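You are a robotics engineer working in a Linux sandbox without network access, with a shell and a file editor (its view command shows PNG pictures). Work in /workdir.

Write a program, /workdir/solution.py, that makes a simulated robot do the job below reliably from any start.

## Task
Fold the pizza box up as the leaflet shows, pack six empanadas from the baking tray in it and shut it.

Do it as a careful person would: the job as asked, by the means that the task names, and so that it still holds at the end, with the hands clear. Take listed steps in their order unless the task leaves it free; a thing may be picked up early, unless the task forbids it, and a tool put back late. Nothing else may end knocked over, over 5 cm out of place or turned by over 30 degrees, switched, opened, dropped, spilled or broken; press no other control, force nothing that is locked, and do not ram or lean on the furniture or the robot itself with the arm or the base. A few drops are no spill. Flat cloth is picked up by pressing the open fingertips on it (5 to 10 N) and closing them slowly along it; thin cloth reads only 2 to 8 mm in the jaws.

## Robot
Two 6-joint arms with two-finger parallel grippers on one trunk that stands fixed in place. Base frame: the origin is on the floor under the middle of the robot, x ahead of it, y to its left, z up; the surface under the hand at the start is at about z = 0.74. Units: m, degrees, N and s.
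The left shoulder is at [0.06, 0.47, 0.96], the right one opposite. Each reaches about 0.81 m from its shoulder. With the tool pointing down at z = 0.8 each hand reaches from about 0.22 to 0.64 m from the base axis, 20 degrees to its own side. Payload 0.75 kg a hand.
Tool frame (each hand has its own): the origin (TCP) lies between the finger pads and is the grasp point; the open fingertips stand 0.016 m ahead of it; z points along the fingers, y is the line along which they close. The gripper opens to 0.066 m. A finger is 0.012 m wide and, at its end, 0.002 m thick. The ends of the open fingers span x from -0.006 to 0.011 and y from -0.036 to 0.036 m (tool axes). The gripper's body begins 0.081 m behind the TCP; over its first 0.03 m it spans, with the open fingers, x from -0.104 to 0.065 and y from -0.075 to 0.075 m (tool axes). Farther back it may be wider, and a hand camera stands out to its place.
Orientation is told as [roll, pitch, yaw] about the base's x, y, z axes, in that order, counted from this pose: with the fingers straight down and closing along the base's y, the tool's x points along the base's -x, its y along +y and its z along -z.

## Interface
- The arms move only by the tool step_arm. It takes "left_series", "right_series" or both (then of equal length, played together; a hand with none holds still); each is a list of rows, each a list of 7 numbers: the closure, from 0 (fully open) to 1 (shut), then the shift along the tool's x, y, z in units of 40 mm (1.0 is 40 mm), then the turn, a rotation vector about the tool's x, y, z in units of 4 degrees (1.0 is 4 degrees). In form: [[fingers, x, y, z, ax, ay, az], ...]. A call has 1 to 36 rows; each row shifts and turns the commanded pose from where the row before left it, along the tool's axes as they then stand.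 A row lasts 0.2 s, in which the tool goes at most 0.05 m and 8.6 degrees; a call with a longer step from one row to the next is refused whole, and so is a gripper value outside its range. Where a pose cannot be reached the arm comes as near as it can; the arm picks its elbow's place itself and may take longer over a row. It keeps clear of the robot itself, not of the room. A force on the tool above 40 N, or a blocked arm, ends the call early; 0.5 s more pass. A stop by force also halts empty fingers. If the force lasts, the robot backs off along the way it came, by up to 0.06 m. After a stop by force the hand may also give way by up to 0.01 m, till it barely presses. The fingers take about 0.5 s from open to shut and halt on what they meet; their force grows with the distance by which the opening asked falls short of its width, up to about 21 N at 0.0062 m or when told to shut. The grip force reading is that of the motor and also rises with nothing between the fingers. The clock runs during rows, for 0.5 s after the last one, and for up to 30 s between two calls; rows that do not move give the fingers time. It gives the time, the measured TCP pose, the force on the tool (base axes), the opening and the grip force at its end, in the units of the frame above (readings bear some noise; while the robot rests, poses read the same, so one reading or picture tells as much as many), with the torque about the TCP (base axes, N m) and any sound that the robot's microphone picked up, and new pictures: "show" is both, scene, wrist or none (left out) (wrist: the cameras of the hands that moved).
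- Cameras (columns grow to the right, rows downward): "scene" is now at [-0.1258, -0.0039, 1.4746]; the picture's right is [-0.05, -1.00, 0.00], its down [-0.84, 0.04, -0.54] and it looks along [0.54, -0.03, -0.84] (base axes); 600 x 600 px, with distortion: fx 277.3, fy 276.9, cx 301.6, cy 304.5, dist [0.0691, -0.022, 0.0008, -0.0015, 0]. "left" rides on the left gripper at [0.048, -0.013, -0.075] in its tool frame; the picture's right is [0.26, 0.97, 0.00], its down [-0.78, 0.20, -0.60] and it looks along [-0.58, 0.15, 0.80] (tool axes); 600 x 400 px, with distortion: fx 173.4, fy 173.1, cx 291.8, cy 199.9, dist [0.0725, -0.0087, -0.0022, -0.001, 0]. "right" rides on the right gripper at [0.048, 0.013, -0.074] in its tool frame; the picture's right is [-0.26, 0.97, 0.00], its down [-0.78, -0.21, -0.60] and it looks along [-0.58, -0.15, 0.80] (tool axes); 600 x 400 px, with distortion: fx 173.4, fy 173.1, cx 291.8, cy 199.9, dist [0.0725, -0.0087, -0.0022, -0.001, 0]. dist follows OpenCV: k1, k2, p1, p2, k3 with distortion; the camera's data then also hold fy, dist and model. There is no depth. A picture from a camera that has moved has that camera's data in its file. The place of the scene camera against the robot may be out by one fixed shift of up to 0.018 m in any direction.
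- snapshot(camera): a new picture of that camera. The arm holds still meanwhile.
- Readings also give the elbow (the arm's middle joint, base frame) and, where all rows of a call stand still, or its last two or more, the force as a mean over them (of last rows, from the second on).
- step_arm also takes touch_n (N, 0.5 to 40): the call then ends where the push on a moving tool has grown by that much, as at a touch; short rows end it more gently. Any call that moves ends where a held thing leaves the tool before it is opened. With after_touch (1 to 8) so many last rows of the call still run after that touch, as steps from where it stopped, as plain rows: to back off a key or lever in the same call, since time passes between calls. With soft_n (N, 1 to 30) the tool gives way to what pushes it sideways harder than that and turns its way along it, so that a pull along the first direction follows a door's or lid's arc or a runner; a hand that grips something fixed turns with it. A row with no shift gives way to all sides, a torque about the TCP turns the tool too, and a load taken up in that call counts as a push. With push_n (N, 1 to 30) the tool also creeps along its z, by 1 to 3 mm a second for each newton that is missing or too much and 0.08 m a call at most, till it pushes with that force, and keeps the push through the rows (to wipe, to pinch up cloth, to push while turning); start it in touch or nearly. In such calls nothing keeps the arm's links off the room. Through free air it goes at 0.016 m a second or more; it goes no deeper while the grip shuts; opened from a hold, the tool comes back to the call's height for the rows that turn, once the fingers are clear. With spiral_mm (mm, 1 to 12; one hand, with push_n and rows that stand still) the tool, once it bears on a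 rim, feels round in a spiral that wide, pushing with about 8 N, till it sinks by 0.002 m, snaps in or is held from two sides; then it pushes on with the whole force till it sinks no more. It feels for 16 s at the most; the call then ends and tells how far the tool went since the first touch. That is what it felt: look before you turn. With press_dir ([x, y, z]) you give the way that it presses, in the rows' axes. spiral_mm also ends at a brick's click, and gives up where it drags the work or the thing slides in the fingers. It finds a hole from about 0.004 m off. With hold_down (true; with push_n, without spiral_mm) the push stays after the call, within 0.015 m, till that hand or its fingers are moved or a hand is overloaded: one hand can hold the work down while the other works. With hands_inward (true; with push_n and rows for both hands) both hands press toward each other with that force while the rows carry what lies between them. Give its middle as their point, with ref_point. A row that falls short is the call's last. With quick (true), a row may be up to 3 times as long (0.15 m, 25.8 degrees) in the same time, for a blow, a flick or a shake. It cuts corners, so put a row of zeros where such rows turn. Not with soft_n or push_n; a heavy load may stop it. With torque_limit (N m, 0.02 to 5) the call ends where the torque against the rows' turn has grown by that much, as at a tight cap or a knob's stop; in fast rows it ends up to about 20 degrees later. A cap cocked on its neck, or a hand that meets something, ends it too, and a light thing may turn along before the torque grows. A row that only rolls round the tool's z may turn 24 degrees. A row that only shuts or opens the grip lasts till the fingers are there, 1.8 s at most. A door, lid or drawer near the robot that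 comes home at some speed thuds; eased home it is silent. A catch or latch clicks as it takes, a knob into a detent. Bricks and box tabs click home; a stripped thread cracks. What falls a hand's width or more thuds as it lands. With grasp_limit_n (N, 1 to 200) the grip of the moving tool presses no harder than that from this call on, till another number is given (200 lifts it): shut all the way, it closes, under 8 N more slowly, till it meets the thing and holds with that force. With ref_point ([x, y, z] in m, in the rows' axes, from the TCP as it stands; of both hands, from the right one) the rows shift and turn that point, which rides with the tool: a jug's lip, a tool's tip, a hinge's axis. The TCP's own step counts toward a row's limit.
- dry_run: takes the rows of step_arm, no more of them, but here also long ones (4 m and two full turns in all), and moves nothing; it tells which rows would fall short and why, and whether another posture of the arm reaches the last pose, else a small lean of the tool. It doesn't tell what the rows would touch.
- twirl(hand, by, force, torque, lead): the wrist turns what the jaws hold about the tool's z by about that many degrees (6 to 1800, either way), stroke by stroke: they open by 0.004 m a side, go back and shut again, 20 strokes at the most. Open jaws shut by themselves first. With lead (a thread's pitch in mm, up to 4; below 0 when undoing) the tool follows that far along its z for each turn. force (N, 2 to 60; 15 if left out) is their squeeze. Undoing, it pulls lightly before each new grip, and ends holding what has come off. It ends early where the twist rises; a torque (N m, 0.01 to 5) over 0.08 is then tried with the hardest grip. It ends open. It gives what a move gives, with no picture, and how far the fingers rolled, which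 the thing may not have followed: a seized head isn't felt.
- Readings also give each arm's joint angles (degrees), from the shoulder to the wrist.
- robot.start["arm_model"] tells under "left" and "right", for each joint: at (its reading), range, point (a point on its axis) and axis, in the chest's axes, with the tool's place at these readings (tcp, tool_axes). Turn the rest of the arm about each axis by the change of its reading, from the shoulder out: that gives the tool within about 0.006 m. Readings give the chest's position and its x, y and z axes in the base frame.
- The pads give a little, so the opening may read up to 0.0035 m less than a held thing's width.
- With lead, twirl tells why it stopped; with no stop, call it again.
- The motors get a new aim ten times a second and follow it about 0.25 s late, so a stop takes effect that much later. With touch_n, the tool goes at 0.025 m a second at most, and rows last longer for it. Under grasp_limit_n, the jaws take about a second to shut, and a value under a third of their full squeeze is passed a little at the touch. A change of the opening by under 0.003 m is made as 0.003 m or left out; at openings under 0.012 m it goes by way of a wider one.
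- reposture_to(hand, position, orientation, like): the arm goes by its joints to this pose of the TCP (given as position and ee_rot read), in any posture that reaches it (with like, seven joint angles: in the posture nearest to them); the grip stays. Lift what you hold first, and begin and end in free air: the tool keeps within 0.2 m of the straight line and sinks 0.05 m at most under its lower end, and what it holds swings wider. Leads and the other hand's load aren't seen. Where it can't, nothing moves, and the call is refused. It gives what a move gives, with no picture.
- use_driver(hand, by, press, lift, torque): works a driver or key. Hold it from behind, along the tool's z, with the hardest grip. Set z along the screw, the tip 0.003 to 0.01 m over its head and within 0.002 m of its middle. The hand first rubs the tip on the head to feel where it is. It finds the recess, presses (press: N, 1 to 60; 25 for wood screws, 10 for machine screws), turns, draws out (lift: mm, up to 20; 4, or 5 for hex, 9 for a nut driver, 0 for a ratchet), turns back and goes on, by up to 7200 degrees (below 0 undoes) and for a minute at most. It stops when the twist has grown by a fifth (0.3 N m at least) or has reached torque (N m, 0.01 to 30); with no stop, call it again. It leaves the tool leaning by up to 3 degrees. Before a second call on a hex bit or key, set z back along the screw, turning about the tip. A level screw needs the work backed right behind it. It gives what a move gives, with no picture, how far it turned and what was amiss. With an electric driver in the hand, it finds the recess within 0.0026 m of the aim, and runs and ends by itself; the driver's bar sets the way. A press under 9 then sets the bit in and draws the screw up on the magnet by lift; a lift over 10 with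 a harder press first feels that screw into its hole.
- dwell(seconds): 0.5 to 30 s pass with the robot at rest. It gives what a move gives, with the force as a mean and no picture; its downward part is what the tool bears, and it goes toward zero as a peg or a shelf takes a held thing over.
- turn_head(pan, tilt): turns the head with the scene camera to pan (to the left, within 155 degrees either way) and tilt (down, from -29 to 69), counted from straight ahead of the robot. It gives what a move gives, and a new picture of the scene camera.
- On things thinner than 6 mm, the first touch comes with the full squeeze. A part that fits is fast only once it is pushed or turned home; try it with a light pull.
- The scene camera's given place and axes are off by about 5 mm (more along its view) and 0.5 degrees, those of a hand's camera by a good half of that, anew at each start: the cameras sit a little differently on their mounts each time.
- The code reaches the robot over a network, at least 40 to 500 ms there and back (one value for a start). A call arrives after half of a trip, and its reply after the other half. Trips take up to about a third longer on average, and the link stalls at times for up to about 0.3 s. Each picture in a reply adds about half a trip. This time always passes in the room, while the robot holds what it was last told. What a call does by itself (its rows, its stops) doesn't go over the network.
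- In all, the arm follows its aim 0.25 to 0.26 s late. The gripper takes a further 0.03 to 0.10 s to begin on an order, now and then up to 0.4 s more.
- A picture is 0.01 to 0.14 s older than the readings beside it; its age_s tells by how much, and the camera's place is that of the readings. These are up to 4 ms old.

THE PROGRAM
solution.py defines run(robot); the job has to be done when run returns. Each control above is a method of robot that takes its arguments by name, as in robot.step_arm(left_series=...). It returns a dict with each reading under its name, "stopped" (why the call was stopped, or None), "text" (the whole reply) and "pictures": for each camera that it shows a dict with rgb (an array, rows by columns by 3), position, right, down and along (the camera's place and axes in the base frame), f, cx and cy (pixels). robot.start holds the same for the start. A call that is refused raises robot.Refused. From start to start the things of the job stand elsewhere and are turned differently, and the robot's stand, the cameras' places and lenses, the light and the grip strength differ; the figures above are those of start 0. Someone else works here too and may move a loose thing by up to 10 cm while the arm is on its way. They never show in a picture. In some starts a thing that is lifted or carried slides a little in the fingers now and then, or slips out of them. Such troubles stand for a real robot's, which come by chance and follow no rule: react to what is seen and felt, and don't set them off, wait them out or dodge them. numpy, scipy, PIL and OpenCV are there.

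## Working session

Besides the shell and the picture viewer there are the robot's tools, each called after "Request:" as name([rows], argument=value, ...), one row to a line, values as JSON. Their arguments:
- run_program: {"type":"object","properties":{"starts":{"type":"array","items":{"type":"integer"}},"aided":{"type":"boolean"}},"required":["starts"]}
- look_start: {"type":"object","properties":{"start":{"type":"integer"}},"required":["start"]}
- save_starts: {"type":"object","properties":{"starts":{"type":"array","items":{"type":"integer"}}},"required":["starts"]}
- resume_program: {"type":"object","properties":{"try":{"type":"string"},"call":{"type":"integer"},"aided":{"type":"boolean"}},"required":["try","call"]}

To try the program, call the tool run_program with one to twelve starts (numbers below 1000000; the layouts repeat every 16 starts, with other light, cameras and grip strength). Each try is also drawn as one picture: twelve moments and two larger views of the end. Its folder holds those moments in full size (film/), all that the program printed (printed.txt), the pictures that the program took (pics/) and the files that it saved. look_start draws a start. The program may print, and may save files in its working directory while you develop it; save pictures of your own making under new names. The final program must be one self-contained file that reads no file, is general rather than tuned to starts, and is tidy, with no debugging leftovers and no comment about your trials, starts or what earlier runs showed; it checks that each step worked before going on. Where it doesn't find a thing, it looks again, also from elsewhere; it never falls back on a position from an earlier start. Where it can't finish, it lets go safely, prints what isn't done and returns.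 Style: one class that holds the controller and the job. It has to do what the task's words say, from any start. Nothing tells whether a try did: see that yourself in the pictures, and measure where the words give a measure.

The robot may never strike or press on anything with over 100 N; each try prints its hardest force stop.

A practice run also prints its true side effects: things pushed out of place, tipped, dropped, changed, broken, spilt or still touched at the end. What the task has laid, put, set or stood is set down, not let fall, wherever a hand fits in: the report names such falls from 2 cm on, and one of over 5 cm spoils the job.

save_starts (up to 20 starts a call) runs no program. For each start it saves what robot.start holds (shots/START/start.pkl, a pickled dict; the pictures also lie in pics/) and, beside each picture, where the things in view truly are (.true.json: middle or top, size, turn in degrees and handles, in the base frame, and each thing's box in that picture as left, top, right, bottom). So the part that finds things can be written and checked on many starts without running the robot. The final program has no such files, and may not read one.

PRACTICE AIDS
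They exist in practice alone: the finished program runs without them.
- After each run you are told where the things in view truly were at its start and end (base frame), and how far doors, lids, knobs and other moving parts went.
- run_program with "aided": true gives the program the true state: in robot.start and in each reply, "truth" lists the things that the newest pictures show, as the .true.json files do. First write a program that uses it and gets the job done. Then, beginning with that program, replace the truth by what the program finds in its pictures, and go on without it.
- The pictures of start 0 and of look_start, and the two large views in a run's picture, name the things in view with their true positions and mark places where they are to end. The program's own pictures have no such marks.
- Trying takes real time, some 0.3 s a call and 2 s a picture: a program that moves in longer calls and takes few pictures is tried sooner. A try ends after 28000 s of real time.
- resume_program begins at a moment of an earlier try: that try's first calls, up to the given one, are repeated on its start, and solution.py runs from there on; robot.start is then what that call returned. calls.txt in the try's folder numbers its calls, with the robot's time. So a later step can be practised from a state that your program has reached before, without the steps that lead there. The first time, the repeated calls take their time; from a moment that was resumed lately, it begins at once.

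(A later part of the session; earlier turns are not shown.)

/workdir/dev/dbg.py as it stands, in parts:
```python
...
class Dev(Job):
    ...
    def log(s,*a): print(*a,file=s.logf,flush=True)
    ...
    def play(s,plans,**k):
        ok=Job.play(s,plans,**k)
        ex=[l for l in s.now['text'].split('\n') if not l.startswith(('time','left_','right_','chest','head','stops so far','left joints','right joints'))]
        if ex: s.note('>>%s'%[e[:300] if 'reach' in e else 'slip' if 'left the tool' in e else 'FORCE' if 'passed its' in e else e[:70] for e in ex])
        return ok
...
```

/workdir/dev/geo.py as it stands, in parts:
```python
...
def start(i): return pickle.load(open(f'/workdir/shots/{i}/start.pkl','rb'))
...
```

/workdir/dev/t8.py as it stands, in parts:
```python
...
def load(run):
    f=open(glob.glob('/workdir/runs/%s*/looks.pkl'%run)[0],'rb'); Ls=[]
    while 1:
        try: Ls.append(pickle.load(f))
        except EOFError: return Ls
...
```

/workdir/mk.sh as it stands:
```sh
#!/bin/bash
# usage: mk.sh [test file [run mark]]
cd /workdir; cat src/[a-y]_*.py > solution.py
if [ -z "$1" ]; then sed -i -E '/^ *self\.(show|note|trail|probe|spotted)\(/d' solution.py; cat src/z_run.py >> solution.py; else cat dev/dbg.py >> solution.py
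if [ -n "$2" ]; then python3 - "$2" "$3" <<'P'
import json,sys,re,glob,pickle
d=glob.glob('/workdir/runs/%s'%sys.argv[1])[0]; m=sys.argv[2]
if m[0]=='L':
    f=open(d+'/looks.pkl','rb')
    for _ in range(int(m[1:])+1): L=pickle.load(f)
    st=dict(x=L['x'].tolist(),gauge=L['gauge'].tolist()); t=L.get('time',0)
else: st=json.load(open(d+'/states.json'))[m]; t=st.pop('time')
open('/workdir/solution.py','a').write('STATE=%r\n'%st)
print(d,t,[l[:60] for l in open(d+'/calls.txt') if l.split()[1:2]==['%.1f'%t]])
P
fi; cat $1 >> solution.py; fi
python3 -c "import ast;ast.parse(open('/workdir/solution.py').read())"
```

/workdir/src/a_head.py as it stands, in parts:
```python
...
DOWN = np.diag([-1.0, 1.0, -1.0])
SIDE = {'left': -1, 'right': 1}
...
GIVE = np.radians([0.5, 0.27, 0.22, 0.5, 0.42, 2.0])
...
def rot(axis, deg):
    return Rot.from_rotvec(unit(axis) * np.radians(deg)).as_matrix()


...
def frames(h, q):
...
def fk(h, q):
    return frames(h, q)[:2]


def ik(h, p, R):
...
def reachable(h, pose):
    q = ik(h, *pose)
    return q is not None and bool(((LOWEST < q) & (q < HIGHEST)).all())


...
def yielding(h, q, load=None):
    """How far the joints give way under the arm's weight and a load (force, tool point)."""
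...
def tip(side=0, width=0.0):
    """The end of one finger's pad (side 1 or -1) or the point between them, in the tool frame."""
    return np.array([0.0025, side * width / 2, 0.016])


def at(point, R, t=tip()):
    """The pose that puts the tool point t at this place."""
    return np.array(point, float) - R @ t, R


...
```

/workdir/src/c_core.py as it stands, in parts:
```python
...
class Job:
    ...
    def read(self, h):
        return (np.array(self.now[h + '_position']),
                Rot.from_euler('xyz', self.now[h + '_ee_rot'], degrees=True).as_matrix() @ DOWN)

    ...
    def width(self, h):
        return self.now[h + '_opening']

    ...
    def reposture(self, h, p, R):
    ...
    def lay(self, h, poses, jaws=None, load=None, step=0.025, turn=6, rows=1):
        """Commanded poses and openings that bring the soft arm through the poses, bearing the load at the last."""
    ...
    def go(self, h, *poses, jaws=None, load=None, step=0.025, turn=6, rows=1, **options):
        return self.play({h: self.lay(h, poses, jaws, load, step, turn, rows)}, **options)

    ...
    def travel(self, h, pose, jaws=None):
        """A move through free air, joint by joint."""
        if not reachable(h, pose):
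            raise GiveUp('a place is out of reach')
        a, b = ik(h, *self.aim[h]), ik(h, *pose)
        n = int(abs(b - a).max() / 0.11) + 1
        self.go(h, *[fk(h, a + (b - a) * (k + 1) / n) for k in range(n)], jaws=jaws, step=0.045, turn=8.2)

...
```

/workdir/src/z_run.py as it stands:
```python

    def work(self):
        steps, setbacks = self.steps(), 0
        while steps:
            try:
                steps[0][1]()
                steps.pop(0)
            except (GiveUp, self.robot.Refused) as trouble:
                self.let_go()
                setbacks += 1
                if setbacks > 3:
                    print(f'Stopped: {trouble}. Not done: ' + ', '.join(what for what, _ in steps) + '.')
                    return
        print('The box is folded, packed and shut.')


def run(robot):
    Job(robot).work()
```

```bash
cd /workdir; awk '$2>780 && $2<845' runs/080_start52/calls.txt | cut -c1-250 | head -70
```

```text
574 780.6 s step_arm
575 780.8 s snapshot
576 782.7 s step_arm
577 782.9 s snapshot
578 783.2 s snapshot
579 785.4 s step_arm
580 786.9 s step_arm
581 790.2 s step_arm
582 791.1 s step_arm
583 792.8 s step_arm
584 794.3 s step_arm
585 795.5 s step_arm
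586 797.0 s step_arm
587 798.5 s step_arm
588 800.7 s step_arm
589 802.1 s step_arm
590 803.6 s step_arm
591 805.1 s step_arm
592 806.7 s step_arm
593 808.2 s step_arm
594 808.3 s snapshot
595 810.1 s step_arm
596 813.6 s step_arm
597 814.5 s step_arm
598 814.6 s snapshot
599 814.9 s snapshot
600 816.1 s step_arm
601 816.9 s step_arm
602 818.0 s step_arm
603 818.9 s step_arm
604 820.0 s step_arm
605 821.1 s step_arm
606 822.6 s step_arm
607 822.8 s snapshot
608 824.4 s step_arm
609 825.9 s step_arm
610 827.4 s step_arm
611 828.8 s step_arm
612 830.3 s step_arm
613 831.8 s step_arm
614 833.8 s step_arm
615 834.0 s snapshot
616 835.1 s step_arm
617 836.2 s step_arm
618 837.9 s step_arm
619 840.0 s step_arm
620 840.9 s step_arm
621 841.0 s snapshot
622 841.3 s snapshot
623 842.5 s step_arm
624 843.4 s step_arm
625 844.5 s step_arm
```

```bash
cd /workdir; grep -rhoE ".{0,200}left the tool.{0,400}" runs/*/printed.txt runs/*/log.txt 2>/dev/null | sort | uniq -c | sort -rn | head -8; echo ----; grep -rhoE ".{0,300}measured one.{0,200}" runs/*/printed.txt runs/*/log.txt 2>/dev/null | head -5; ls runs/080_start52
```

```text
      6   >> ['stopped in row 4 (right hand): the held thing left the tool; the commanded pose is now the measured one']
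      5   >> ['stopped in row 4 (left hand): the held thing left the tool; the commanded pose is now the measured one']
      3   >> ['stopped in row 3 (right hand): the held thing left the tool; the commanded pose is now the measured one']
      1   >> ['stopped in row 3 (left hand): the held thing left the tool; the commanded pose is now the measured one']
      1   >> ['stopped in row 2 (right hand): the held thing left the tool; the commanded pose is now the measured one']
      1   >> ['stopped in row 1 (right hand): the held thing left the tool; the commanded pose is now the measured one']
      1     d46 top160 a38:-0/5/17 >>['stopped in row 3 (right hand): the held thing left the tool; the comma']
      1     d43 top166 a38:-0/4/20 >>['stopped in row 3 (right hand): the held thing left the tool; the comma']
----
STOP stopped in row 2 (right hand): the force on the tool passed its limit at 40 N (the readings are from after the stop); the commanded pose is now the measured one
  >> ['stops so far: 1, the hardest at 40 N', 'stopped in row 1 (right hand): the force on the tool passed its limit at 40 N (the readings are from after the stop); the commanded pose is now the measured one']
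  >> ['stops so far: 1, the hardest at 43 N', 'stopped in row 1 (right hand): the force on the tool passed its limit at 43 N (the readings are from after the stop); the commanded pose is now the measured one']
  >> ['stopped in row 18 (right hand): the torque grew by the amount asked; the commanded pose is now the measured one']
  >> ['stopped in row 7 (right hand): the force on the tool passed its limit at 41 N (the readings are from after the stop); the commanded pose is now the measured one']
calls.txt
film
film.png
log.txt
looks.pkl
pics
printed.txt
solution.py
states.json
```

```bash
cd /workdir; ls; ls dev; ls runs | head -100 | tr '\n' ' '; find runs -name "*.pkl" -o -name "*.npy" -o -name "*.json" | grep -v pics | grep -v states | grep -v looks | head -30
```

```text
__pycache__
bak_078
dev
last.sh
mk.sh
pics
runs
shots
solution.py
src
start0
truthlist.py
base0.py
base1.py
bundle.py
cal.pkl
core.py
dbg.py
exp1.py
fitk.py
fitsag.py
fitsag2.py
fitsag3.py
fold.py
geo.py
kin.py
lid.py
mock.py
mont.py
mos2.py
mosaic.py
pnp.pkl
pnp.py
see.py
st.py
t.py
t1.py
t2.py
t2x.py
t3.py
t4.py
t5.py
t6.py
t7.py
t8.py
t9.py
t_old1.py
t_roll.py
t_shut.py
two.py
002_start1 003_start0 004_start0 005_start0 005_start12 005_start3 006_start0 007_start0 008_start0 009_start0 010_start0 011_start0 012_start0 013_start0 014_start0 015_start0 016_start0 017_start0 018_start0 019_start0 020_start0 021_start0 022_start0 023_start0 024_start0 025_start0 026_start0 027_start0 028_start0 029_start0 030_start0 031_start0 032_start0 033_start0 034_start0 035_start0 036_start0 037_start0 038_start0 039_start0 040_start0 041_start0 042_start0 043_start0 044_start0 045_start0 046_start0 047_start0 048_start0 049_start0 050_start0 051_start0 052_start0 053_start0 054_start0 055_start0 056_start0 057_start0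 058_start0 059_start0 060_start0 061_start0 062_start0 063_start0 064_start0 065_start0 066_start0 067_start0 068_start0 069_start0 070_start0 071_start0 071_start12 071_start18 071_start3 071_start5 071_start7 072_start12 072_start5 072_start7 073_start12 073_start5 073_start7 074_start21 074_start23 075_start23 076_start23 077_start23 078_start32 078_start34 078_start35 078_start39 078_start42 078_start44 079_start39 080_start51 080_start52 080_start53 080_start54 080_start55 runs/008_start0/hyst.pkl
runs/071_start3/cal.pkl
runs/071_start12/cal.pkl
runs/071_start18/cal.pkl
runs/005_start3/cal.pkl
runs/071_start5/cal.pkl
runs/005_start12/cal.pkl
runs/025_start0/stiff.pkl
runs/005_start0/cal.pkl
```

```bash
cd /workdir; cat > dev/t2x.py <<'E'
def run(robot):
    s=Dev(robot,None); rng=np.random.default_rng(int(abs(robot.start['right_position'][0])*1e4)); D=[]
    def rec(tag):
        for h in SIDE: D.append(dict(tag=tag,h=h,cmd=s.cmd[h],read=s.read(h),F=s.now[h+'_wrist_force'],T=s.now[h+'_torque'],text=s.now['text'] if h=='left' else '',w=s.width(h)))
        pickle.dump(D,open('w.pkl','wb'))
    for h in SIDE: s.reposture(h,np.array([0.33,-0.4*SIDE[h],1.0]),DOWN)
    for k in range(30):
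        plans={}
        for h in SIDE:
            while True:
                p=np.array([rng.uniform(0.3,0.5),-SIDE[h]*rng.uniform(0.15,0.5),rng.uniform(0.86,0.95)])
                R=rot(X,rng.uniform(-30,30))@rot(Y,rng.uniform(-35,15))@rot(Z,rng.uniform(-60,60))@DOWN
                if reachable(h,(p,R)): break
            a,b=ik(h,*s.aim[h]),ik(h,p,R); n=int(abs(b-a).max()/0.11)+1
            plans[h]=s.lay(h,[fk(h,a+(b-a)*(j+1)/n) for j in range(n)],step=0.045,turn=8.2)
        s.play(plans); rec('free')
    for h in SIDE: s.travel(h,(np.array([0.3,-0.55*SIDE[h],0.82]),DOWN),0)
    for f in (0,5,10,20):
        s.play({h:s.lay(h,[at([0.3,-0.55*SIDE[h],0.74],DOWN)],load=(Z*f,tip()),step=0.01) for h in SIDE}); rec('press%d'%f)
    s.go('left',at([0.3,0.55,0.70],DOWN),load=(Z*20,tip()),step=0.004); rec('stop')
    s.go('left',at([0.3,0.55,0.8],DOWN)); rec('after')
    s.go('right',at([0.3,-0.55,0.8],DOWN)); rec('after')
    s.log(*s.buf)
E
./mk.sh dev/t2x.py
```

```text
(no output)
```

Request:
run_program(starts=[0,52,54])

```text
start 0: the program ran to its end; ended at 145 s after 41 calls; force stops 0; side effects: none; picture: runs/081_start0/film.png
truly, at the start (base frame, m): pizza box middle [0.43, -0.1, 0.741], turned -180.0 degrees; empanada middle [0.49, 0.329, 0.757], turned -161.0 degrees; pizza box inside top [0.43, -0.102, 0.743], turned -180.0 degrees; empanada middle [0.427, 0.233, 0.757], turned 10.0 degrees; empanada middle [0.407, 0.307, 0.757], turned 21.0 degrees; empanada middle [0.51, 0.255, 0.757], turned 18.0 degrees; empanada middle [0.593, 0.277, 0.757], turned -168.0 degrees; empanada middle [0.574, 0.351, 0.757], turned 8.0 degrees; pizza box right side middle [0.299, -0.1, 0.741], turned to 0.0 degrees (shut 90.0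, open 0.0); baking tray middle [0.5, 0.292, 0.746], turned -75.0 degrees; pizza box right front ear middle [0.299, 0.037, 0.741], turned to -0.0 degrees (shut 90.0, open 0.0); pizza box front wall middle [0.43, 0.036, 0.741], turned to -0.0 degrees (shut 90.0, open 0.0); pizza box wall top middle [0.43, 0.064, 0.741], turned to 0.0 degrees (shut 90.0, open 0.0); pizza box inner wall middle [0.43, 0.091, 0.741], turned to 0.0 degrees (shut 90.0, open 0.0); pizza box right back ear middle [0.299, -0.236, 0.741], turned to 0.0 degrees (shut 90.0, open 0.0); pizza box back wall middle [0.43, -0.237, 0.741], turned to -0.0 degrees (shut 90.0, open 0.0)
truly, at the end (base frame, m): pizza box middle [0.43, -0.1, 0.741], turned -180.0 degrees; empanada middle [0.49, 0.329, 0.757], turned -161.0 degrees; pizza box inside top [0.43, -0.102, 0.743], turned -180.0 degrees; empanada middle [0.427, 0.233, 0.757], turned 10.0 degrees; empanada middle [0.407, 0.307, 0.757], turned 21.0 degrees; empanada middle [0.51, 0.255, 0.757], turned 18.0 degrees; empanada middle [0.593, 0.277, 0.757], turned -168.0 degrees; empanada middle [0.574, 0.351, 0.757], turned 8.0 degrees; pizza box lid flap middle [0.43, -0.494, 0.741], turned to 0.0 degrees (shut 90.0, open 0.0); pizza box right lid wing middle [0.309, -0.371, 0.741], turned to 0.0 degrees (shut 90.0, open 0.0); pizza box lid middle [0.43, -0.368, 0.741], turned to 0.0 degrees (shut 90.0, open 0.0); pizza box left lid wing middle [0.551, -0.371, 0.741], turned to 0.0 degrees (shut 90.0, open 0.0); pizza box right back ear middle [0.299, -0.236, 0.741], turned to 0.0 degrees (shut 90.0, open 0.0); baking tray middle [0.5, 0.292, 0.746], turned -75.0 degrees; pizza box back wall middle [0.43, -0.237, 0.741], turned to -0.0 degrees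 (shut 90.0, open 0.0); pizza box left back ear middle [0.561, -0.236, 0.741], turned to 0.0 degrees (shut 90.0, open 0.0)
truly, parts that move: pizza box right side turns from 90 (shut) to 0 (open) degrees: 0 at the start, 0 to 0 on the way, 0 at the end; pizza box right front ear turns from 90 (shut) to 0 (open) degrees: -0 at the start, -0 to -0 on the way, -0 at the end; pizza box front wall turns from 90 (shut) to 0 (open) degrees: -0 at the start, -0 to -0 on the way, -0 at the end; pizza box wall top turns from 90 (shut) to 0 (open) degrees: 0 at the start, 0 to 0 on the way, 0 at the end; pizza box inner wall turns from 90 (shut) to 0 (open) degrees: 0 at the start, 0 to 0 on the way, 0 at the end; pizza box right back ear turns from 90 (shut) to 0 (open) degrees: 0 at the start, 0 to 0 on the way, 0 at the end; pizza box back wall turns from 90 (shut) to 0 (open) degrees: -0 at the start, -0 to -0 on the way, -0 at the end; pizza box right lid wing turns from 90 (shut) to 0 (open) degrees: 0 at the start, 0 to 0 on the way, 0 at the end

start 52: the program ran to its end; ended at 130 s after 41 calls; force stops 0; side effects: none; picture: runs/081_start52/film.png
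truly, at the start (base frame, m): pizza box middle [0.43, -0.1, 0.741], turned -180.0 degrees; empanada middle [0.49, 0.261, 0.757], turned -78.0 degrees; pizza box inside top [0.43, -0.102, 0.743], turned -180.0 degrees; empanada middle [0.391, 0.318, 0.757], turned -68.0 degrees; empanada middle [0.434, 0.424, 0.757], turned -65.0 degrees; empanada middle [0.418, 0.236, 0.757], turned 106.0 degrees; empanada middle [0.462, 0.342, 0.757], turned 113.0 degrees; empanada middle [0.363, 0.399, 0.757], turned -76.0 degrees; pizza box right front ear middle [0.299, 0.037, 0.741], turned to -0.0 degrees (shut 90.0, open 0.0); pizza box right side middle [0.299, -0.1, 0.741], turned to 0.0 degrees (shut 90.0, open 0.0); pizza box front wall middle [0.43, 0.036, 0.741], turned to -0.0 degrees (shut 90.0, open 0.0); pizza box wall top middle [0.43, 0.064, 0.741], turned to 0.0 degrees (shut 90.0, open 0.0); pizza box inner wall middle [0.43, 0.091, 0.741], turned to 0.0 degrees (shut 90.0, open 0.0); baking tray middle [0.426, 0.33, 0.746], turned -161.0 degrees; pizza box right back ear middle [0.299, -0.236, 0.741], turned to 0.0 degrees (shut 90.0, open 0.0); pizza box left front ear middle [0.561, 0.037, 0.741], turned to -0.0 degrees (shut 90.0, open 0.0)
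truly, at the end (base frame, m): pizza box middle [0.43, -0.1, 0.741], turned -180.0 degrees; empanada middle [0.49, 0.261, 0.757], turned -78.0 degrees; pizza box inside top [0.43, -0.102, 0.743], turned -180.0 degrees; empanada middle [0.391, 0.318, 0.757], turned -68.0 degrees; empanada middle [0.434, 0.424, 0.757], turned -65.0 degrees; empanada middle [0.418, 0.236, 0.757], turned 106.0 degrees; empanada middle [0.462, 0.342, 0.757], turned 113.0 degrees; empanada middle [0.363, 0.399, 0.757], turned -76.0 degrees; pizza box lid flap middle [0.43, -0.494, 0.741], turned to 0.0 degrees (shut 90.0, open 0.0); pizza box right lid wing middle [0.309, -0.371, 0.741], turned to 0.0 degrees (shut 90.0, open 0.0); pizza box lid middle [0.43, -0.368, 0.741], turned to 0.0 degrees (shut 90.0, open 0.0); baking tray middle [0.426, 0.33, 0.746], turned -161.0 degrees; pizza box left lid wing middle [0.551, -0.371, 0.741], turned to 0.0 degrees (shut 90.0, open 0.0); pizza box right back ear middle [0.299, -0.236, 0.741], turned to 0.0 degrees (shut 90.0, open 0.0); pizza box back wall middle [0.43, -0.237, 0.741], turned to -0.0 degrees (shut 90.0, open 0.0); pizza box left back ear middle [0.561, -0.236, 0.741], turned to 0.0 degrees (shut 90.0, open 0.0)
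truly, parts that move: pizza box right front ear turns from 90 (shut) to 0 (open) degrees: -0 at the start, -0 to -0 on the way, -0 at the end; pizza box right side turns from 90 (shut) to 0 (open) degrees: 0 at the start, 0 to 0 on the way, 0 at the end; pizza box front wall turns from 90 (shut) to 0 (open) degrees: -0 at the start, -0 to -0 on the way, -0 at the end; pizza box wall top turns from 90 (shut) to 0 (open) degrees: 0 at the start, 0 to 0 on the way, 0 at the end; pizza box inner wall turns from 90 (shut) to 0 (open) degrees: 0 at the start, 0 to 0 on the way, 0 at the end; pizza box right back ear turns from 90 (shut) to 0 (open) degrees: 0 at the start, 0 to 0 on the way, 0 at the end; pizza box left front ear turns from 90 (shut) to 0 (open) degrees: -0 at the start, -0 to -0 on the way, -0 at the end; pizza box right lid wing turns from 90 (shut) to 0 (open) degrees: 0 at the start, 0 to 0 on the way, 0 at the end

start 54: the program ran to its end; ended at 120 s after 41 calls; force stops 0; side effects: none; picture: runs/081_start54/film.png
truly, at the start (base frame, m): pizza box middle [0.43, -0.1, 0.741], turned -180.0 degrees; empanada middle [0.372, 0.327, 0.757], turned -13.0 degrees; pizza box inside top [0.43, -0.102, 0.743], turned -180.0 degrees; empanada middle [0.453, 0.299, 0.757], turned 165.0 degrees; empanada middle [0.51, 0.199, 0.757], turned 158.0 degrees; empanada middle [0.535, 0.271, 0.757], turned -26.0 degrees; empanada middle [0.347, 0.255, 0.757], turned -24.0 degrees; empanada middle [0.429, 0.227, 0.757], turned -16.0 degrees; pizza box right side middle [0.299, -0.1, 0.741], turned to 0.0 degrees (shut 90.0, open 0.0); pizza box right front ear middle [0.299, 0.037, 0.741], turned to -0.0 degrees (shut 90.0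, open 0.0); pizza box front wall middle [0.43, 0.036, 0.741], turned to -0.0 degrees (shut 90.0, open 0.0); pizza box wall top middle [0.43, 0.064, 0.741], turned to 0.0 degrees (shut 90.0, open 0.0); baking tray middle [0.441, 0.263, 0.746], turned -109.0 degrees; pizza box right back ear middle [0.299, -0.236, 0.741], turned to 0.0 degrees (shut 90.0, open 0.0); pizza box inner wall middle [0.43, 0.091, 0.741], turned to 0.0 degrees (shut 90.0, open 0.0); pizza box back wall middle [0.43, -0.237, 0.741], turned to -0.0 degrees (shut 90.0, open 0.0)
truly, at the end (base frame, m): pizza box middle [0.43, -0.1, 0.741], turned -180.0 degrees; empanada middle [0.372, 0.327, 0.757], turned -13.0 degrees; pizza box inside top [0.43, -0.102, 0.743], turned -180.0 degrees; empanada middle [0.453, 0.299, 0.757], turned 165.0 degrees; empanada middle [0.51, 0.199, 0.757], turned 158.0 degrees; empanada middle [0.535, 0.271, 0.757], turned -26.0 degrees; empanada middle [0.347, 0.255, 0.757], turned -24.0 degrees; empanada middle [0.429, 0.227, 0.757], turned -16.0 degrees; pizza box lid flap middle [0.43, -0.494, 0.741], turned to 0.0 degrees (shut 90.0, open 0.0); pizza box right lid wing middle [0.309, -0.371, 0.741], turned to 0.0 degrees (shut 90.0, open 0.0); pizza box lid middle [0.43, -0.368, 0.741], turned to 0.0 degrees (shut 90.0, open 0.0); pizza box left lid wing middle [0.551, -0.371, 0.741], turned to 0.0 degrees (shut 90.0, open 0.0); pizza box right back ear middle [0.299, -0.236, 0.741], turned to 0.0 degrees (shut 90.0, open 0.0); baking tray middle [0.441, 0.263, 0.746], turned -109.0 degrees; pizza box back wall middle [0.43, -0.237, 0.741], turned to -0.0 degrees (shut 90.0, open 0.0); pizza box left back ear middle [0.561, -0.236, 0.741], turned to 0.0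 degrees (shut 90.0, open 0.0)
truly, parts that move: pizza box right side turns from 90 (shut) to 0 (open) degrees: 0 at the start, 0 to 0 on the way, 0 at the end; pizza box right front ear turns from 90 (shut) to 0 (open) degrees: -0 at the start, -0 to -0 on the way, -0 at the end; pizza box front wall turns from 90 (shut) to 0 (open) degrees: -0 at the start, -0 to -0 on the way, -0 at the end; pizza box wall top turns from 90 (shut) to 0 (open) degrees: 0 at the start, 0 to 0 on the way, 0 at the end; pizza box right back ear turns from 90 (shut) to 0 (open) degrees: 0 at the start, 0 to 0 on the way, 0 at the end; pizza box inner wall turns from 90 (shut) to 0 (open) degrees: 0 at the start, 0 to 0 on the way, 0 at the end; pizza box back wall turns from 90 (shut) to 0 (open) degrees: -0 at the start, -0 to -0 on the way, -0 at the end; pizza box right lid wing turns from 90 (shut) to 0 (open) degrees: 0 at the start, 0 to 0 on the way, 0 at the end
```

```bash
cd /workdir; cat > dev/fitw.py <<'E'
import pickle,glob,sys
exec(open('/workdir/src/a_head.py').read())
np.set_printoptions(precision=3,suppress=True,linewidth=200)
rows=[]
for d in sorted(glob.glob('/workdir/runs/081_*')):
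    D=pickle.load(open(d+'/w.pkl','rb'))
    for r in D:
        h=r['h']; q=ik(h,*r['read']); c=ik(h,*r['cmd']); P,R,pts,axes=frames(h,q)
        tau=((np.cross(P-pts,r['F'])+r['T'])*axes).sum(1)
        rows.append((d[-2:],h,r['tag'],q,c,tau,yielding(h,q),r))
    print(open(d+'/log.txt').read())
fr=[r for r in rows if r[2] not in('stop','after')]
for j in range(6):
  for key in sorted({(r[0],r[1]) for r in fr}):
    S=[r for r in fr if (r[0],r[1])==key]
    y=np.degrees([r[3][j]-r[4][j] for r in S]); A=np.array([[r[5][j],np.degrees(r[6][j]),1] for r in S])
    c=np.linalg.lstsq(A,y,rcond=None)[0]
    print(j,key,c,'res %.3f'%np.std(y-A@c),'raw %.3f'%np.std(y-A[:,1]),'model %.3f %.3f'%(np.mean(y-A[:,1]-np.degrees(GIVE[j])*A[:,0]),np.std(y-A[:,1]-np.degrees(GIVE[j])*A[:,0])))
for r in rows:
    if r[2]!='free': print(r[:3],np.array(r[7]['F']),(r[7]['read'][0]-r[7]['cmd'][0])*1000)
E
python3 dev/fitw.py
```

```text
0 ('52', 'left') [ 0.066  0.    -0.059] res 0.300 raw 0.301 model -0.057 0.354
0 ('52', 'right') [0.26  0.    0.034] res 0.230 raw 0.281 model 0.033 0.274
0 ('54', 'left') [ 0.158  0.    -0.04 ] res 0.254 raw 0.273 model -0.043 0.335
0 ('54', 'right') [0.265 0.    0.081] res 0.299 raw 0.329 model 0.086 0.323
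0 ('t0', 'left') [ 0.304  0.    -0.035] res 0.248 raw 0.288 model -0.058 0.265
0 ('t0', 'right') [0.232 0.    0.068] res 0.249 raw 0.281 model 0.129 0.290
1 ('52', 'left') [0.06  0.358 0.39 ] res 0.616 raw 0.625 model -0.217 0.663
1 ('52', 'right') [ 0.276 -0.808  1.403] res 0.501 raw 0.644 model -0.248 0.631
1 ('54', 'left') [ 0.098 -0.16   0.821] res 0.526 raw 0.565 model -0.261 0.616
1 ('54', 'right') [ 0.31  -0.522  1.215] res 0.430 raw 0.625 model -0.148 0.520
1 ('t0', 'left') [ 0.451 -0.88   1.524] res 0.429 raw 0.511 model -0.103 0.516
1 ('t0', 'right') [ 0.238 -0.413  1.048] res 0.523 raw 0.640 model -0.211 0.634
2 ('52', 'left') [ 0.187  1.87  -0.118] res 0.274 raw 0.567 model 0.136 0.295
2 ('52', 'right') [0.157 1.11  0.084] res 0.253 raw 0.520 model 0.110 0.311
2 ('54', 'left') [ 0.183  1.93  -0.172] res 0.176 raw 0.511 model 0.092 0.209
2 ('54', 'right') [0.157 1.492 0.032] res 0.221 raw 0.436 model 0.166 0.266
2 ('t0', 'left') [ 0.172  2.228 -0.37 ] res 0.244 raw 0.466 model -0.033 0.280
2 ('t0', 'right') [0.187 0.81  0.379] res 0.250 raw 0.545 model 0.341 0.265
3 ('52', 'left') [-0.272  3.109  0.053] res 0.374 raw 0.433 model 0.024 0.491
3 ('52', 'right') [ 0.012  2.341 -0.132] res 0.238 raw 0.271 model -0.131 0.302
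3 ('54', 'left') [-0.126  3.106  0.108] res 0.324 raw 0.389 model 0.089 0.445
3 ('54', 'right') [-0.018  2.797  0.083] res 0.274 raw 0.317 model 0.036 0.348
3 ('t0', 'left') [-0.11   2.133 -0.031] res 0.337 raw 0.357 model -0.058 0.404
3 ('t0', 'right') [ 0.528  1.876 -0.097] res 0.347 raw 0.384 model -0.072 0.359
4 ('52', 'left') [-0.068  1.414 -0.082] res 0.245 raw 0.271 model 0.022 0.787
4 ('52', 'right') [-0.036  2.163 -0.168] res 0.213 raw 0.242 model -0.160 0.798
4 ('54', 'left') [-0.022  2.227 -0.159] res 0.227 raw 0.243 model -0.002 0.748
4 ('54', 'right') [-0.03   1.415 -0.135] res 0.274 raw 0.279 model -0.173 0.677
4 ('t0', 'left') [-0.04   2.356 -0.147] res 0.185 raw 0.221 model -0.009 0.681
4 ('t0', 'right') [-0.098  1.905 -0.276] res 0.247 raw 0.304 model -0.176 0.796
5 ('52', 'left') [ 3.638  0.    -0.06 ] res 0.563 raw 0.658 model -0.049 0.584
5 ('52', 'right') [2.335 0.    0.094] res 0.349 raw 0.412 model 0.094 0.350
5 ('54', 'left') [ 3.025  0.    -0.105] res 0.468 raw 0.586 model -0.106 0.483
5 ('54', 'right') [ 2.756  0.    -0.006] res 0.391 raw 0.466 model -0.011 0.397
5 ('t0', 'left') [3.132 0.    0.086] res 0.468 raw 0.554 model 0.105 0.480
5 ('t0', 'right') [2.427 0.    0.057] res 0.431 raw 0.494 model 0.048 0.433
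('t0', 'left', 'press0') [-0.4 -1.2  2.4] [-0.855 -1.536 -0.276]
('t0', 'right', 'press0') [ 0.2 -0.1  9.1] [-2.655 -0.064 -1.176]
('t0', 'left', 'press5') [1.5 0.7 3.5] [ 1.217 -1.281 -0.183]
('t0', 'right', 'press5') [ 0.6 -2.4 15. ] [-1.283 -0.719 -0.183]
('t0', 'left', 'press10') [0.5 0.6 3.4] [ 1.701 -0.923 -0.695]
('t0', 'right', 'press10') [ 1.4 -1.3 17.7] [ 0.701 -1.377  1.105]
('t0', 'left', 'press20') [1.1 1.6 3.2] [ 2.404  0.601 -0.038]
('t0', 'right', 'press20') [-0.7 -0.2 26.6] [ 6.404 -3.401  5.962]
('t0', 'left', 'stop') [-4.1 -0.7  4.9] [-3.706 -2.908 -1.789]
('t0', 'right', 'stop') [-0.5 -0.8 26.5] [ 6.404 -3.501  5.862]
('t0', 'left', 'after') [-0.6  0.  -5.3] [-6.393 -2.862 -7.795]
('t0', 'right', 'after') [-1.3 -0.1 25.8] [ 6.404 -3.501  5.862]
('t0', 'left', 'after') [ 0.2 -1.1 -5.8] [-5.993 -3.362 -6.895]
('t0', 'right', 'after') [-1.2 -0.6 -5.8] [-9.593  2.762 -7.295]
('52', 'left', 'press0') [-0.4 -1.4  2.9] [-1.955 -2.336  0.924]
('52', 'right', 'press0') [-0.9  0.5  4.3] [-2.689  0.432 -0.576]
('52', 'left', 'press5') [2.1 0.9 3.1] [ 0.417 -1.681  1.217]
('52', 'right', 'press5') [-0.9 -0.5 13.6] [-1.217 -0.124  0.417]
('52', 'left', 'press10') [ 0.2 -0.2  4.1] [-0.199 -1.523  0.405]
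('52', 'right', 'press10') [ 0.6  0.1 16.3] [ 0.767 -0.883  1.605]
('52', 'left', 'press20') [ 1.8 -0.2  3.4] [ 0.504 -1.099  0.462]
('52', 'right', 'press20') [-1.1 -0.4 30.2] [ 6.669 -2.907  6.362]
('52', 'left', 'stop') [-3.5 -3.   4.6] [-5.806 -3.008 -0.189]
('52', 'right', 'stop') [-2.5  0.1 32. ] [ 6.669 -3.007  6.262]
('52', 'left', 'after') [-1.   0.5 -4.6] [-9.593 -3.762 -7.895]
('52', 'right', 'after') [-1.  -1.  31.3] [ 6.669 -3.007  6.262]
('52', 'left', 'after') [ 0.2  0.1 -6.7] [-8.793 -3.362 -6.695]
('52', 'right', 'after') [-3.1 -0.5 -5.3] [-8.202  2.029 -6.895]
('54', 'left', 'press0') [-0.8 -1.7  3.4] [-2.189 -2.032 -0.876]
('54', 'right', 'press0') [-0.5 -0.2  8. ] [-3.089  1.532 -0.376]
('54', 'left', 'press5') [-0.9 -0.2  3. ] [-0.417 -1.476 -0.883]
('54', 'right', 'press5') [-0.7  0.2 11.1] [-1.717  1.076  0.617]
('54', 'left', 'press10') [ 0.9 -1.3  3.1] [ 0.067 -1.017 -0.695]
('54', 'right', 'press10') [-1.5  0.1 16.7] [0.367 0.317 1.805]
('54', 'left', 'press20') [0.9 0.9 2.5] [ 0.269 -0.593 -0.438]
('54', 'right', 'press20') [-0.5  0.9 32.5] [ 6.269 -1.807  6.262]
('54', 'left', 'stop') [-3.8 -1.9  5.3] [-5.791 -2.852 -0.389]
('54', 'right', 'stop') [ 0.   1.6 35. ] [ 6.069 -2.007  6.162]
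('54', 'left', 'after') [-2.   0.6 -4. ] [-9.002 -2.429 -7.695]
('54', 'right', 'after') [-0.3  0.2 33.3] [ 6.169 -2.007  6.162]
('54', 'left', 'after') [-0.4  1.3 -5.4] [-8.902 -2.629 -7.495]
('54', 'right', 'after') [ 0.7  0.  -5.8] [-7.302  2.129 -6.895]
```

```bash
cd /workdir; for s in 53 56; do echo "#### $s"; awk '/^== 4/,0' runs/080_start$s/log.txt | cut -c1-330 | head -90; done
```

```text
#### 53
== 4 t=933.2
L36 t940 l0.74 (361 -120 1.3) e(-1 1 0) be+=-9[-41]
    hold l tip (-2 46 2) err (-0 -1 -1) F (-1 5 21) w0.0/0 g25
L37 t950 r0.59 (361 -120 1.3) e(-1 0 0) be+=-2[-41]
    >>['FORCE'] [21 1,-0]
L38 t963 r0.55 (361 -120 1.5) e(-1 1 0) be+=94[5]
L39 t967 r0.63 (362 -120 1.5) e(-0 1 1) be+=94[5] be-=-4[-4]
    [84 24,36]
L40 t981 r0.58 (386 -86 -4.3) e(-1 -2 1) s+=96[92] be+=94[4] be-=54[42]
L41 t985 r0.64 (387 -85 -4.4) e(-1 -0 1) s+=97[92] be+=94[4] be-=55[42]
    [172 -1,-1]
L42 t998 r0.64 (384 -86 -5.4) e(0 -0 1) s+=97[92] be+=94[4] be-=94[94]
   
== 5 t=1006.6
L43 t1010 r0.71 (385 -86 -5.4) e(0 0 1) top=91[87] s+=97[92] be+=94[4]
    hold l tip (-2 40 4) err (-4 -2 -7) F (-5 5 9) w0.0/0 g26
    dragged r tip (-39 -243 3) err (0 0 0) F (6 5 -3) w60.0/60 g0 >>['FORCE']
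    dragged l tip (-1 42 7) err (-0 -0 0) F (-7 10 4) w0.0/0 g26
L44 t1037 r0.68 (385 -81 -4.4) e(-1 1 1) top=92[87] s+=97[92] be+=94[4]
    hold l tip (3 41 6) err (-2 -3 -6) F (-6 3 12) w0.0/0 g25
    dragged r tip (-15 -230 3) err (1 -3 0) F (-14 -12 31) w59.1/60 g0
    dragged l tip (0 68 3) err (-8 -5 -3) F (2 -11 3) w0.0/0 g25
L45 t1071 r0.66 (398 -44 0.2) e(-1 -0 0) top=93[87] s+=97[92] be+=94[4]
    d19 >>['FORCE'] 2:1/1/2,4 5:-8/0/20,22 [1 4,1]
L46 t1092 r0.67 (401 -42 1.3) e(-1 -0 0) top=94[87] s+=97[92] be+=94[4] w-=2[1]
    d23 2:-0/16/23,26 5:-5/7/25,27 9:-5/6/28,31 13:-9/0/27,29 [0 3,0]
L47 t1115 r0.66 (403 -42 1.8) e(-1 -0 -0) top=94[87] s+=97[92] be+=94[4] w-=2[0]
    d19 2:0/20/27,30 5:-4/9/30,34 9:-4/12/35,40 13:-4/11/29,34 18:-4/9/30,34 24:-5/9/33,37 31:-5/5/30,34 38:-5/4/28,33 [56 3,2] >>['slip']
L48 t1147 r0.66 (407 -38 3.4) e(0 1 0) top=94[87] s+=97[92] be+=94[4] w-=23[26]
    >>['slip'] >>['slip'] 149:-4/0/24,26 [135 2,-1]
L49 t1191 r0.65 (408 -36 5.8) e(-1 -0 -0) top=94[87] s+=97[92] be+=94[4] w-=81[82]
    hold l tip (2 45 9) err (-1 -0 -3) F (-3 2 11) w0.0/0 g25
    dragged r tip (-82 -260 2) err (-1 -1 -0) F (8 5 -4) w59.7/60 g0
    dragged l tip (-4 39 4) err (3 7 -5) F (-7 9 5) w0.0/0 g25
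L50 t1223 r0.59 (401 -39 3.2) e(-1 -0 0) top=95[87] s+=97[92] be+=94[4] w-=81[68]
    83:-2/0/28,29 100:-2/0/25,26 115:-3/0/25,26 130:-3/0/27,29 145:-2/0/28,31 160:-4/0/31,32 169:-2/0/22,23 [164 0,0]
L51 t1252 r0.62 (401 -39 3.1) e(-1 -1 0) top=95[87] s+=97[92] be+=94[4] w-=94[95]
L52 t1258 r0.62 (402 -37 3.1) e(0 1 0) top=95[87] s+=97[92] be+=94[4]
    dragged r tip (16 -209 3) err (2 -2 -0) F (11 5 7) w59.4/60 g0
L53 t1273 r0.58 (376 -46 0.6) e(0 1 -0) top=95[87] s+=97[91] be+=94[4]
    d22 2:-0/19/17,23 5:-6/7/19,25 9:-5/6/20,24 13:-5/4/22,28 18:-6/8/23,28 24:-6/3/21,27 31:-5/4/17,23 38:-5/2/20,22 [57 -6,-0]
L54 t1303 r0.63 (370 -46 -0.8) e(0 2 0) top=96[87] s+=97[91] be+=94[4] w+=19[26]
    149:-5/2/26,26 [159 -1,-3]
L55 t1341 r0.61 (368 -51 -1.1) e(-0 -0 -0) top=96[87] s+=96[91] be+=94[4] w+=91[88]
L56 t1348 r0.76 (367 -51 -1.1) e(-1 -0 -0) top=97[87] s+=96[91] be+=94[4]
    d21 2:-0/19/20,21 5:-5/6/21,24 9:-5/5/27,29 13:-5/8/32,35 18:-5/6/31,34 24:-5/9/28,31 31:-5/3/26,29 38:-6/2/25,28 [25 1,18]
L57 t1377 r0.71 (367 -32 -1.6) e(-1 2 0) top=97[87] flap=18[24] s+=96[91] be+=94[4]
    87:-5/0/21,21 [98 1,-2]
L58 t1402 r0.73 (369 -32 -1.6) e(-0 1 0) top=98[87] flap=47[51] s+=96[91] be+=94[4]
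    107:-4/0/20,21 [114 0,-3]
L59 t1427 r0.69 (369 -35 -1.6) e(-1 -0 0) top=98[87] flap=65[64] s+=96[91] be+=94[4]
   
== 6 t=1427.4
    dragged r tip (-55 -303 2) err (1 -2 -0) F (8 -1 10) w59.7/60 g0
L60 t1439 r0.64 (355 -17 -2.0) e(0 -1 0) top=98[87] s+=97[91] be+=94[4]
L61 t1448 l0.59 (356 -15 -2.0) e(0 1 -0) top=98[87] s+=96[91] be+=94[4]
    hold l tip (3 40 3) err (0 -1 -0) F (-6 9 18) w0.0/0 g26
L62 t1457 r0.62 (355 -18 -2.1) e(-0 -1 -0) top=99[87] s+=96[91] be+=94[4]
    flap r tip (-1 -380 16) err (-1 0 -2) F (4 -1 2) w2.4/0 g12
    >>['FORCE'] [? 24 78 7,8] >>['slip']
L63 t1481 r0.61 (367 -12 -0.7) e(-1 -0 0) top=99[87] back=5[-0] s+=94[89] be+=94[4] w-=90[94]
L64 t1485 l0.58 (368 -10 -0.8) e(1 2 0) top=98[87] back=5[-2] be+=94[4] w-=89[94]
    hold l tip (-3 41 3) err (-1 1 -1) F (0 0 6) w0.0/0 g26
L65 t1494 r0.60 (367 -11 -0.3) e(-1 -1 1) top=98[87] back=5[-2] lid=0[6] be+=94[4] w-=89[94]
    flap r tip (-0 -377 37) err (-0 1 -2) F (1 2 2) w2.4/0 g12
    >>['slip'] [-0 ? ? 7,-0]
L66 t1520 r0.62 (372 -12 2.0) e(-1 -0 -0) top=98[87] back=6[-2] lid=0[6] be+=93[4] w-=89[94]
L67 t1525 l0.58 (372 -11 2.1) e(-1 1 0) top=98[87] back=5[-0] lid=0[6] be+=93[4] w-=89[94]
    hold l tip (3 43 3) err (0 -0 -0) F (2 -4 14) w0.0/0 g23
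L68 t1533 r0.63 (372 -13 2.1) e(-0 -1 0) top=98[87] back=5[-0] lid=0[7] be+=94[4] w-=89[94]
    flap r tip (-1 -376 42) err (-1 0 -1) F (1 -0 3) w2.4/0 g12
    >>['FORCE'] [? 26 82 8,10] >>['slip']
L69 t1558 r0.59 (385 -8 4.2) e(-0 -1 0) top=98[87] back=5[-0] lid=0[7] be+=94[4] w-=89[94]
GIVEUP fold the back wall up the lid does not come up back_wall
    hold l tip (0 47 11) err (-3 1 -0) F (-4 4 2) w0.0/0 g26
    dragged r tip (-99 -321 2) err (-2 -0 -0) F (6 2 -6) w60.0/60 g0
    dragged l tip (-25 43 10) err (2 1 -1) F (-2 4 -3) w0.0/0 g26
L70 t1600 r0.55* (367 -2 0.3) e(1 3 0) top=98[87] back=5[-3] lid=0[4] be+=94[4] w+=88[83]
    dragged r tip (-54 -328 3) err (0 4 -0) F (6 6 -4) w60.0/60 g0
L71 t1608 r0.44* (367 -11 -4.7) e(-3 5 -2) top=98[87] back=5[-3] lid=0[4] be+=94[4] w+=88[83]
L72 t1618 l0.45* (369 -14 -3.9) e(-1 2 -1) top=98[87] back=5[-3] lid=0[4] be+=93[4] w+=88[83] w-=90[94]
    hold l tip (-4 39 3) err (-0 1 -1) F (4 -2 11) w0.0/0 g23
L73 t1626 r0.60 (369 -17 -3.4) e(-2 -1 -0) top=99[87] back=5[-3] lid=0[4] be+=93[4] w+=88[83] w-=90[94]
    flap r tip (-1 -378 38) err (-1 -1 -2) F (-2 -2 0) w2.4/0 g10
    >>['slip'] [-0 ? ? 3,2]
L74 t1653 r0.62 (370 -15 -1.1) e(-1 -0 -0) top=99[87] back=3[-0] lid=0[4] be+=94[4] w+=88[83] w-=89[94]
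L75 t1658 l0.56 (371 -13 -1.2) e(-1 2 -0) top=98[87] lid=0[4] be+=94[4] w+=87[83] w-=89[94]
    hold l tip (-0 42 3) err (-2 0 -1) F (0 -2 9) w0.0/0 g23
L76 t1667 r0.60 (370 -16 -1.0) e(-1 -1 0) top=99[87] fe-=86[90] be+=94[4] w+=87[83] w-=89[94]
    flap r tip (-1 -378 30) err (-1 1 -2) F (2 -1 3) w2.4/0 g12
#### 56
== 4 t=638.6
L29 t645 l0.73 (383 -119 0.9) e(-1 2 -0) be+=-9[-39] be-=-6[-0]
    hold l tip (-5 48 2) err (-2 0 -4) F (8 -11 10) w0.0/0 g21
L30 t654 r0.73 (382 -119 1.0) e(-1 -1 0) be+=-40[-39] be-=-6[-0]
    [172 0,1]
L31 t666 r0.72 (382 -117 1.1) e(-1 0 0) be+=94[91] be-=-6[-0]
L32 t670 r0.70 (382 -116 1.1) e(-0 1 0) be-=-0[-0]
    [170 0,-1]
L33 t682 r0.66 (382 -116 1.0) e(-0 2 0) be-=90[90]
   
== 5 t=689.7
L34 t693 r0.63 (378 -112 1.2) e(-1 1 0) 
    dragged r tip (-33 -178 3) err (1 -0 -0) F (-5 -9 25) w59.8/60 g0
L35 t706 r0.69 (381 -46 2.8) e(-1 1 -0) 
    d20 2:-0/16/30,34 5:-1/16/30,34 9:-1/24/31,35 13:-3/12/30,35 18:-3/9/30,35 24:-4/11/26,31 31:-4/6/26,31 38:-5/7/20,24 [59 3,3] >>['slip']
L36 t734 r0.67 (387 -39 3.8) e(-0 1 -0) w-=32[28]
    149:-4/3/21,23 [153 -4,-3]
L37 t765 r0.64 (382 -41 3.6) e(-0 1 -0) w-=84[86]
    87:-1/0/28,29 100:-3/0/25,25 115:-4/0/25,26 130:-3/0/26,27 145:-3/0/28,30 160:-3/0/28,30 169:-2/0/23,23 [165 -1,-2]
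L38 t792 r0.67 (380 -43 3.0) e(0 -0 0) w-=103[95]
L39 t797 r0.68 (380 -42 2.9) e(0 0 -0) w-=102[95]
    d24 2:-0/15/18,24 5:-5/6/20,26 9:-8/0/21,26 [0 -4,-0]
L40 t814 r0.65 (374 -42 1.8) e(-1 -0 -0) w+=1[0] w-=102[95]
    d23 2:0/15/17,22 5:-4/8/19,24 9:-9/0/22,25 [0 -5,0]
L41 t831 r0.67 (366 -41 0.8) e(-1 1 -0) be-=94[90] w+=1[0] w-=102[95]
    d23 2:0/12/18,24 5:-4/8/19,25 9:-4/10/21,26 13:-9/0/23,27 [0 -3,-1]
L42 t850 r0.65 (361 -40 0.1) e(-1 0 0) be-=94[90] w+=0[0] w-=102[95]
    d23 2:-0/15/19,23 5:-4/7/19,25 9:-4/7/20,26 13:-10/0/21,25 [0 -4,1]
L43 t867 r0.66 (356 -39 -1.1) e(-1 -0 -0) be-=95[90] w+=6[0] w-=102[95]
    d23 2:0/12/18,23 5:-5/5/20,25 9:-5/10/19,26 13:-10/0/21,27 [0 -3,0]
L44 t884 r0.68 (351 -38 -2.2) e(-1 0 -0) be-=95[90] w+=5[0] w-=102[95]
    d23 2:0/15/18,23 5:-4/7/19,24 9:-5/10/20,25 13:-10/0/22,26 [0 -3,1]
L45 t902 r0.66 (346 -37 -3.3) e(-1 -1 -0) be-=95[90] w+=10[0] w-=101[94]
    64:-7/0/20,21 [0 1,1]
L46 t921 r0.65 (345 -36 -3.8) e(-1 0 0) be-=95[90] w+=20[0] w-=101[94]
    86:-2/0/29,29 [0 -3,1]
L47 t942 r0.64 (340 -36 -4.5) e(-1 -0 -0) be-=94[90] w+=14[0] w-=100[94]
    hold l tip (1 44 8) err (-1 -0 -2) F (-4 5 10) w0.0/0 g20
    dragged r tip (104 -196 3) err (0 0 -0) F (-1 -1 2) w59.6/60 g0 >>['FORCE']
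    dragged l tip (47 42 10) err (5 -2 2) F (-7 8 4) w0.0/0 g20
L48 t975 r0.69 (373 -38 2.3) e(-2 0 0) be-=94[90] w+=13[0] w-=99[94]
    65:-6/0/12,16 [0 1,-0]
L49 t993 r0.67 (371 -38 2.1) e(-2 1 0) be-=94[90] w+=15[0] w-=99[94]
    66:-7/0/13,15 [1 -2,0]
L50 t1012 r0.68 (367 -38 1.3) e(-1 0 0) be-=94[90] w+=7[1]
    d23 2:0/15/18,23 5:-6/2/19,25 9:-8/0/20,25 [0 -5,-0]
L51 t1030 r0.70 (360 -36 -0.3) e(-1 0 -0) be-=94[90] w+=1[0]
    d24 2:-0/15/18,24 5:-4/6/18,24 9:-5/11/20,25 13:-10/0/23,27 [0 -4,1]
L52 t1048 r0.69 (354 -35 -1.1) e(-1 0 -0) top=95[90] be-=94[89] w+=1[0]
    d23 2:0/12/18,24 5:-4/8/19,25 9:-4/12/21,26 13:-10/0/25,28 [0 -1,1]
L53 t1067 r0.71 (351 -34 -1.8) e(-1 -1 0) top=95[90] be-=94[89] w+=1[0]
    d23 2:0/12/17,23 5:-4/5/19,23 9:-5/9/21,26 13:-10/0/22,25 [0 -3,1]
L54 t1084 r0.73 (347 -33 -2.9) e(-2 -0 0) top=95[90] be-=94[89] w+=1[0]
    d23 2:0/12/18,22 5:-5/7/18,22 9:-5/8/20,25 13:-9/0/22,26 [0 -2,1]
L55 t1102 r0.69 (342 -31 -4.1) e(-1 0 -0) top=95[90] be-=94[89] w+=1[0]
    d22 2:0/12/17,21 5:-4/8/15,22 9:-4/7/19,24 13:-9/0/21,24 [0 -3,1]
L56 t1122 r0.71 (338 -30 -5.4) e(-1 -0 1) top=95[90] be-=94[89] w+=1[0]
    hold l tip (2 44 9) err (-1 -0 -2) F (-7 6 4) w0.0/0 g20
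    dragged r tip (111 -200 3) err (-3 3 -0) F (-4 4 33) w57.3/60 g0
    dragged l tip (39 36 6) err (-6 -2 -3) F (-5 -5 0) w0.0/0 g21
L57 t1153 r0.74 (382 -26 -0.3) e(-1 -0 -0) top=95[90] be-=95[89]
    d22 2:-0/12/15,22 5:-5/5/19,25 9:-9/0/21,25 [0 -3,0]
L58 t1170 r0.72 (378 -24 -1.5) e(-2 -1 0) top=95[90] be-=94[89] w+=1[0]
    d23 2:-0/13/17,22 5:-4/7/19,25 9:-4/10/21,26 13:-9/0/22,27 [0 -1,1]
L59 t1189 r0.72 (374 -22 -2.6) e(-1 0 0) top=96[90] be-=94[89] w+=0[0]
    d23 2:0/12/18,23 5:-4/10/18,24 9:-4/9/21,25 13:-8/0/23,26 [0 -4,-0]
L60 t1206 r0.75 (368 -21 -3.4) e(-1 0 1) top=96[90] be-=94[89] w+=1[0]
    d23 2:-0/13/17,22 5:-5/6/17,23 9:-5/10/20,25 13:-10/0/21,25 [0 -2,1]
L61 t1225 r0.74 (364 -20 -4.4) e(-2 0 1) top=95[90] be-=94[89] w+=0[0]
    d23 2:0/13/17,23 5:-4/7/19,24 9:-10/0/21,25 [0 -2,1]
L62 t1243 r0.75 (359 -19 -5.6) e(-1 -0 0) top=95[90] be-=94[89] w+=1[0]
    hold l tip (2 45 10) err (-0 0 -1) F (-6 7 7) w0.0/0 g20
    dragged r tip (90 -210 3) err (-5 7 -1) F (-18 -2 24) w58.6/60 g0
    dragged l tip (25 31 5) err (-0 4 -5) F (-5 3 2) w0.0/0 g20
L63 t1274 r0.75 (383 -32 -0.2) e(-2 -0 -0) top=96[90] be-=94[89]
    d23 2:0/13/16,22 5:-4/7/18,24 9:-4/10/19,26 13:-4/9/22,28 18:-4/11/20,27 24:-4/6/19,26 31:-5/7/18,22 38:-8/0/15,18 [24 -6,-1]
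L64 t1300 r0.77 (374 -32 -1.5) e(-2 1 1) top=96[90] be-=94[89] w+=18[24]
    149:-4/0/29,29 [159 1,-2]
L65 t1330 r0.71 (375 -33 -1.3) e(-0 1 -0) top=96[90] be-=93[89] w+=87[88]
    90:-3/0/12,14 100:-2/0/14,15 115:-3/0/28,28 130:-3/0/27,27 145:-4/0/27,27 160:-0/0/13,14 169:-1/0/19,20 [167 0,-1]
L66 t1354 r0.70 (373 -32 -1.7) e(-1 1 0) top=96[90] be-=93[89] w+=95[95]
L67 t1360 r0.72 (372 -34 -1.7) e(-2 -0 0) top=96[90]
    d23 2:0/12/28,31 5:-0/25/30,33 9:-1/24/33,36 13:-1/22/34,36 18:-3/15/31,34 24:-11/0/25,27 [10 2,10]
L68 t1382 r0.68 (374 -23 -2.0) e(-1 -1 0) top=97[90] flap=5[10]
    d21 2:-0/14/33,36 5:-1/15/31,35 9:-5/8/28,29 13:-5/6/28,30 18:-5/3/32,34 24:-6/5/31,32 31:-7/0/30,32 [59 1,6]
L69 t1406 r0.69 (376 -15 -1.6) e(-1 0 0) top=97[90] flap=20[28]
    >>['slip'] 89:-6/0/9,10 [33 2,21]
L70 t1429 r0.62 (375 7 -1.7) e(-3 -2 0) top=97[90] flap=42[32]
    107:-4/0/18,20 [66 5,21]
L71 t1452 r0.66 (378 26 -1.6) e(-2 -1 0) top=98[90] flap=44[35]
```

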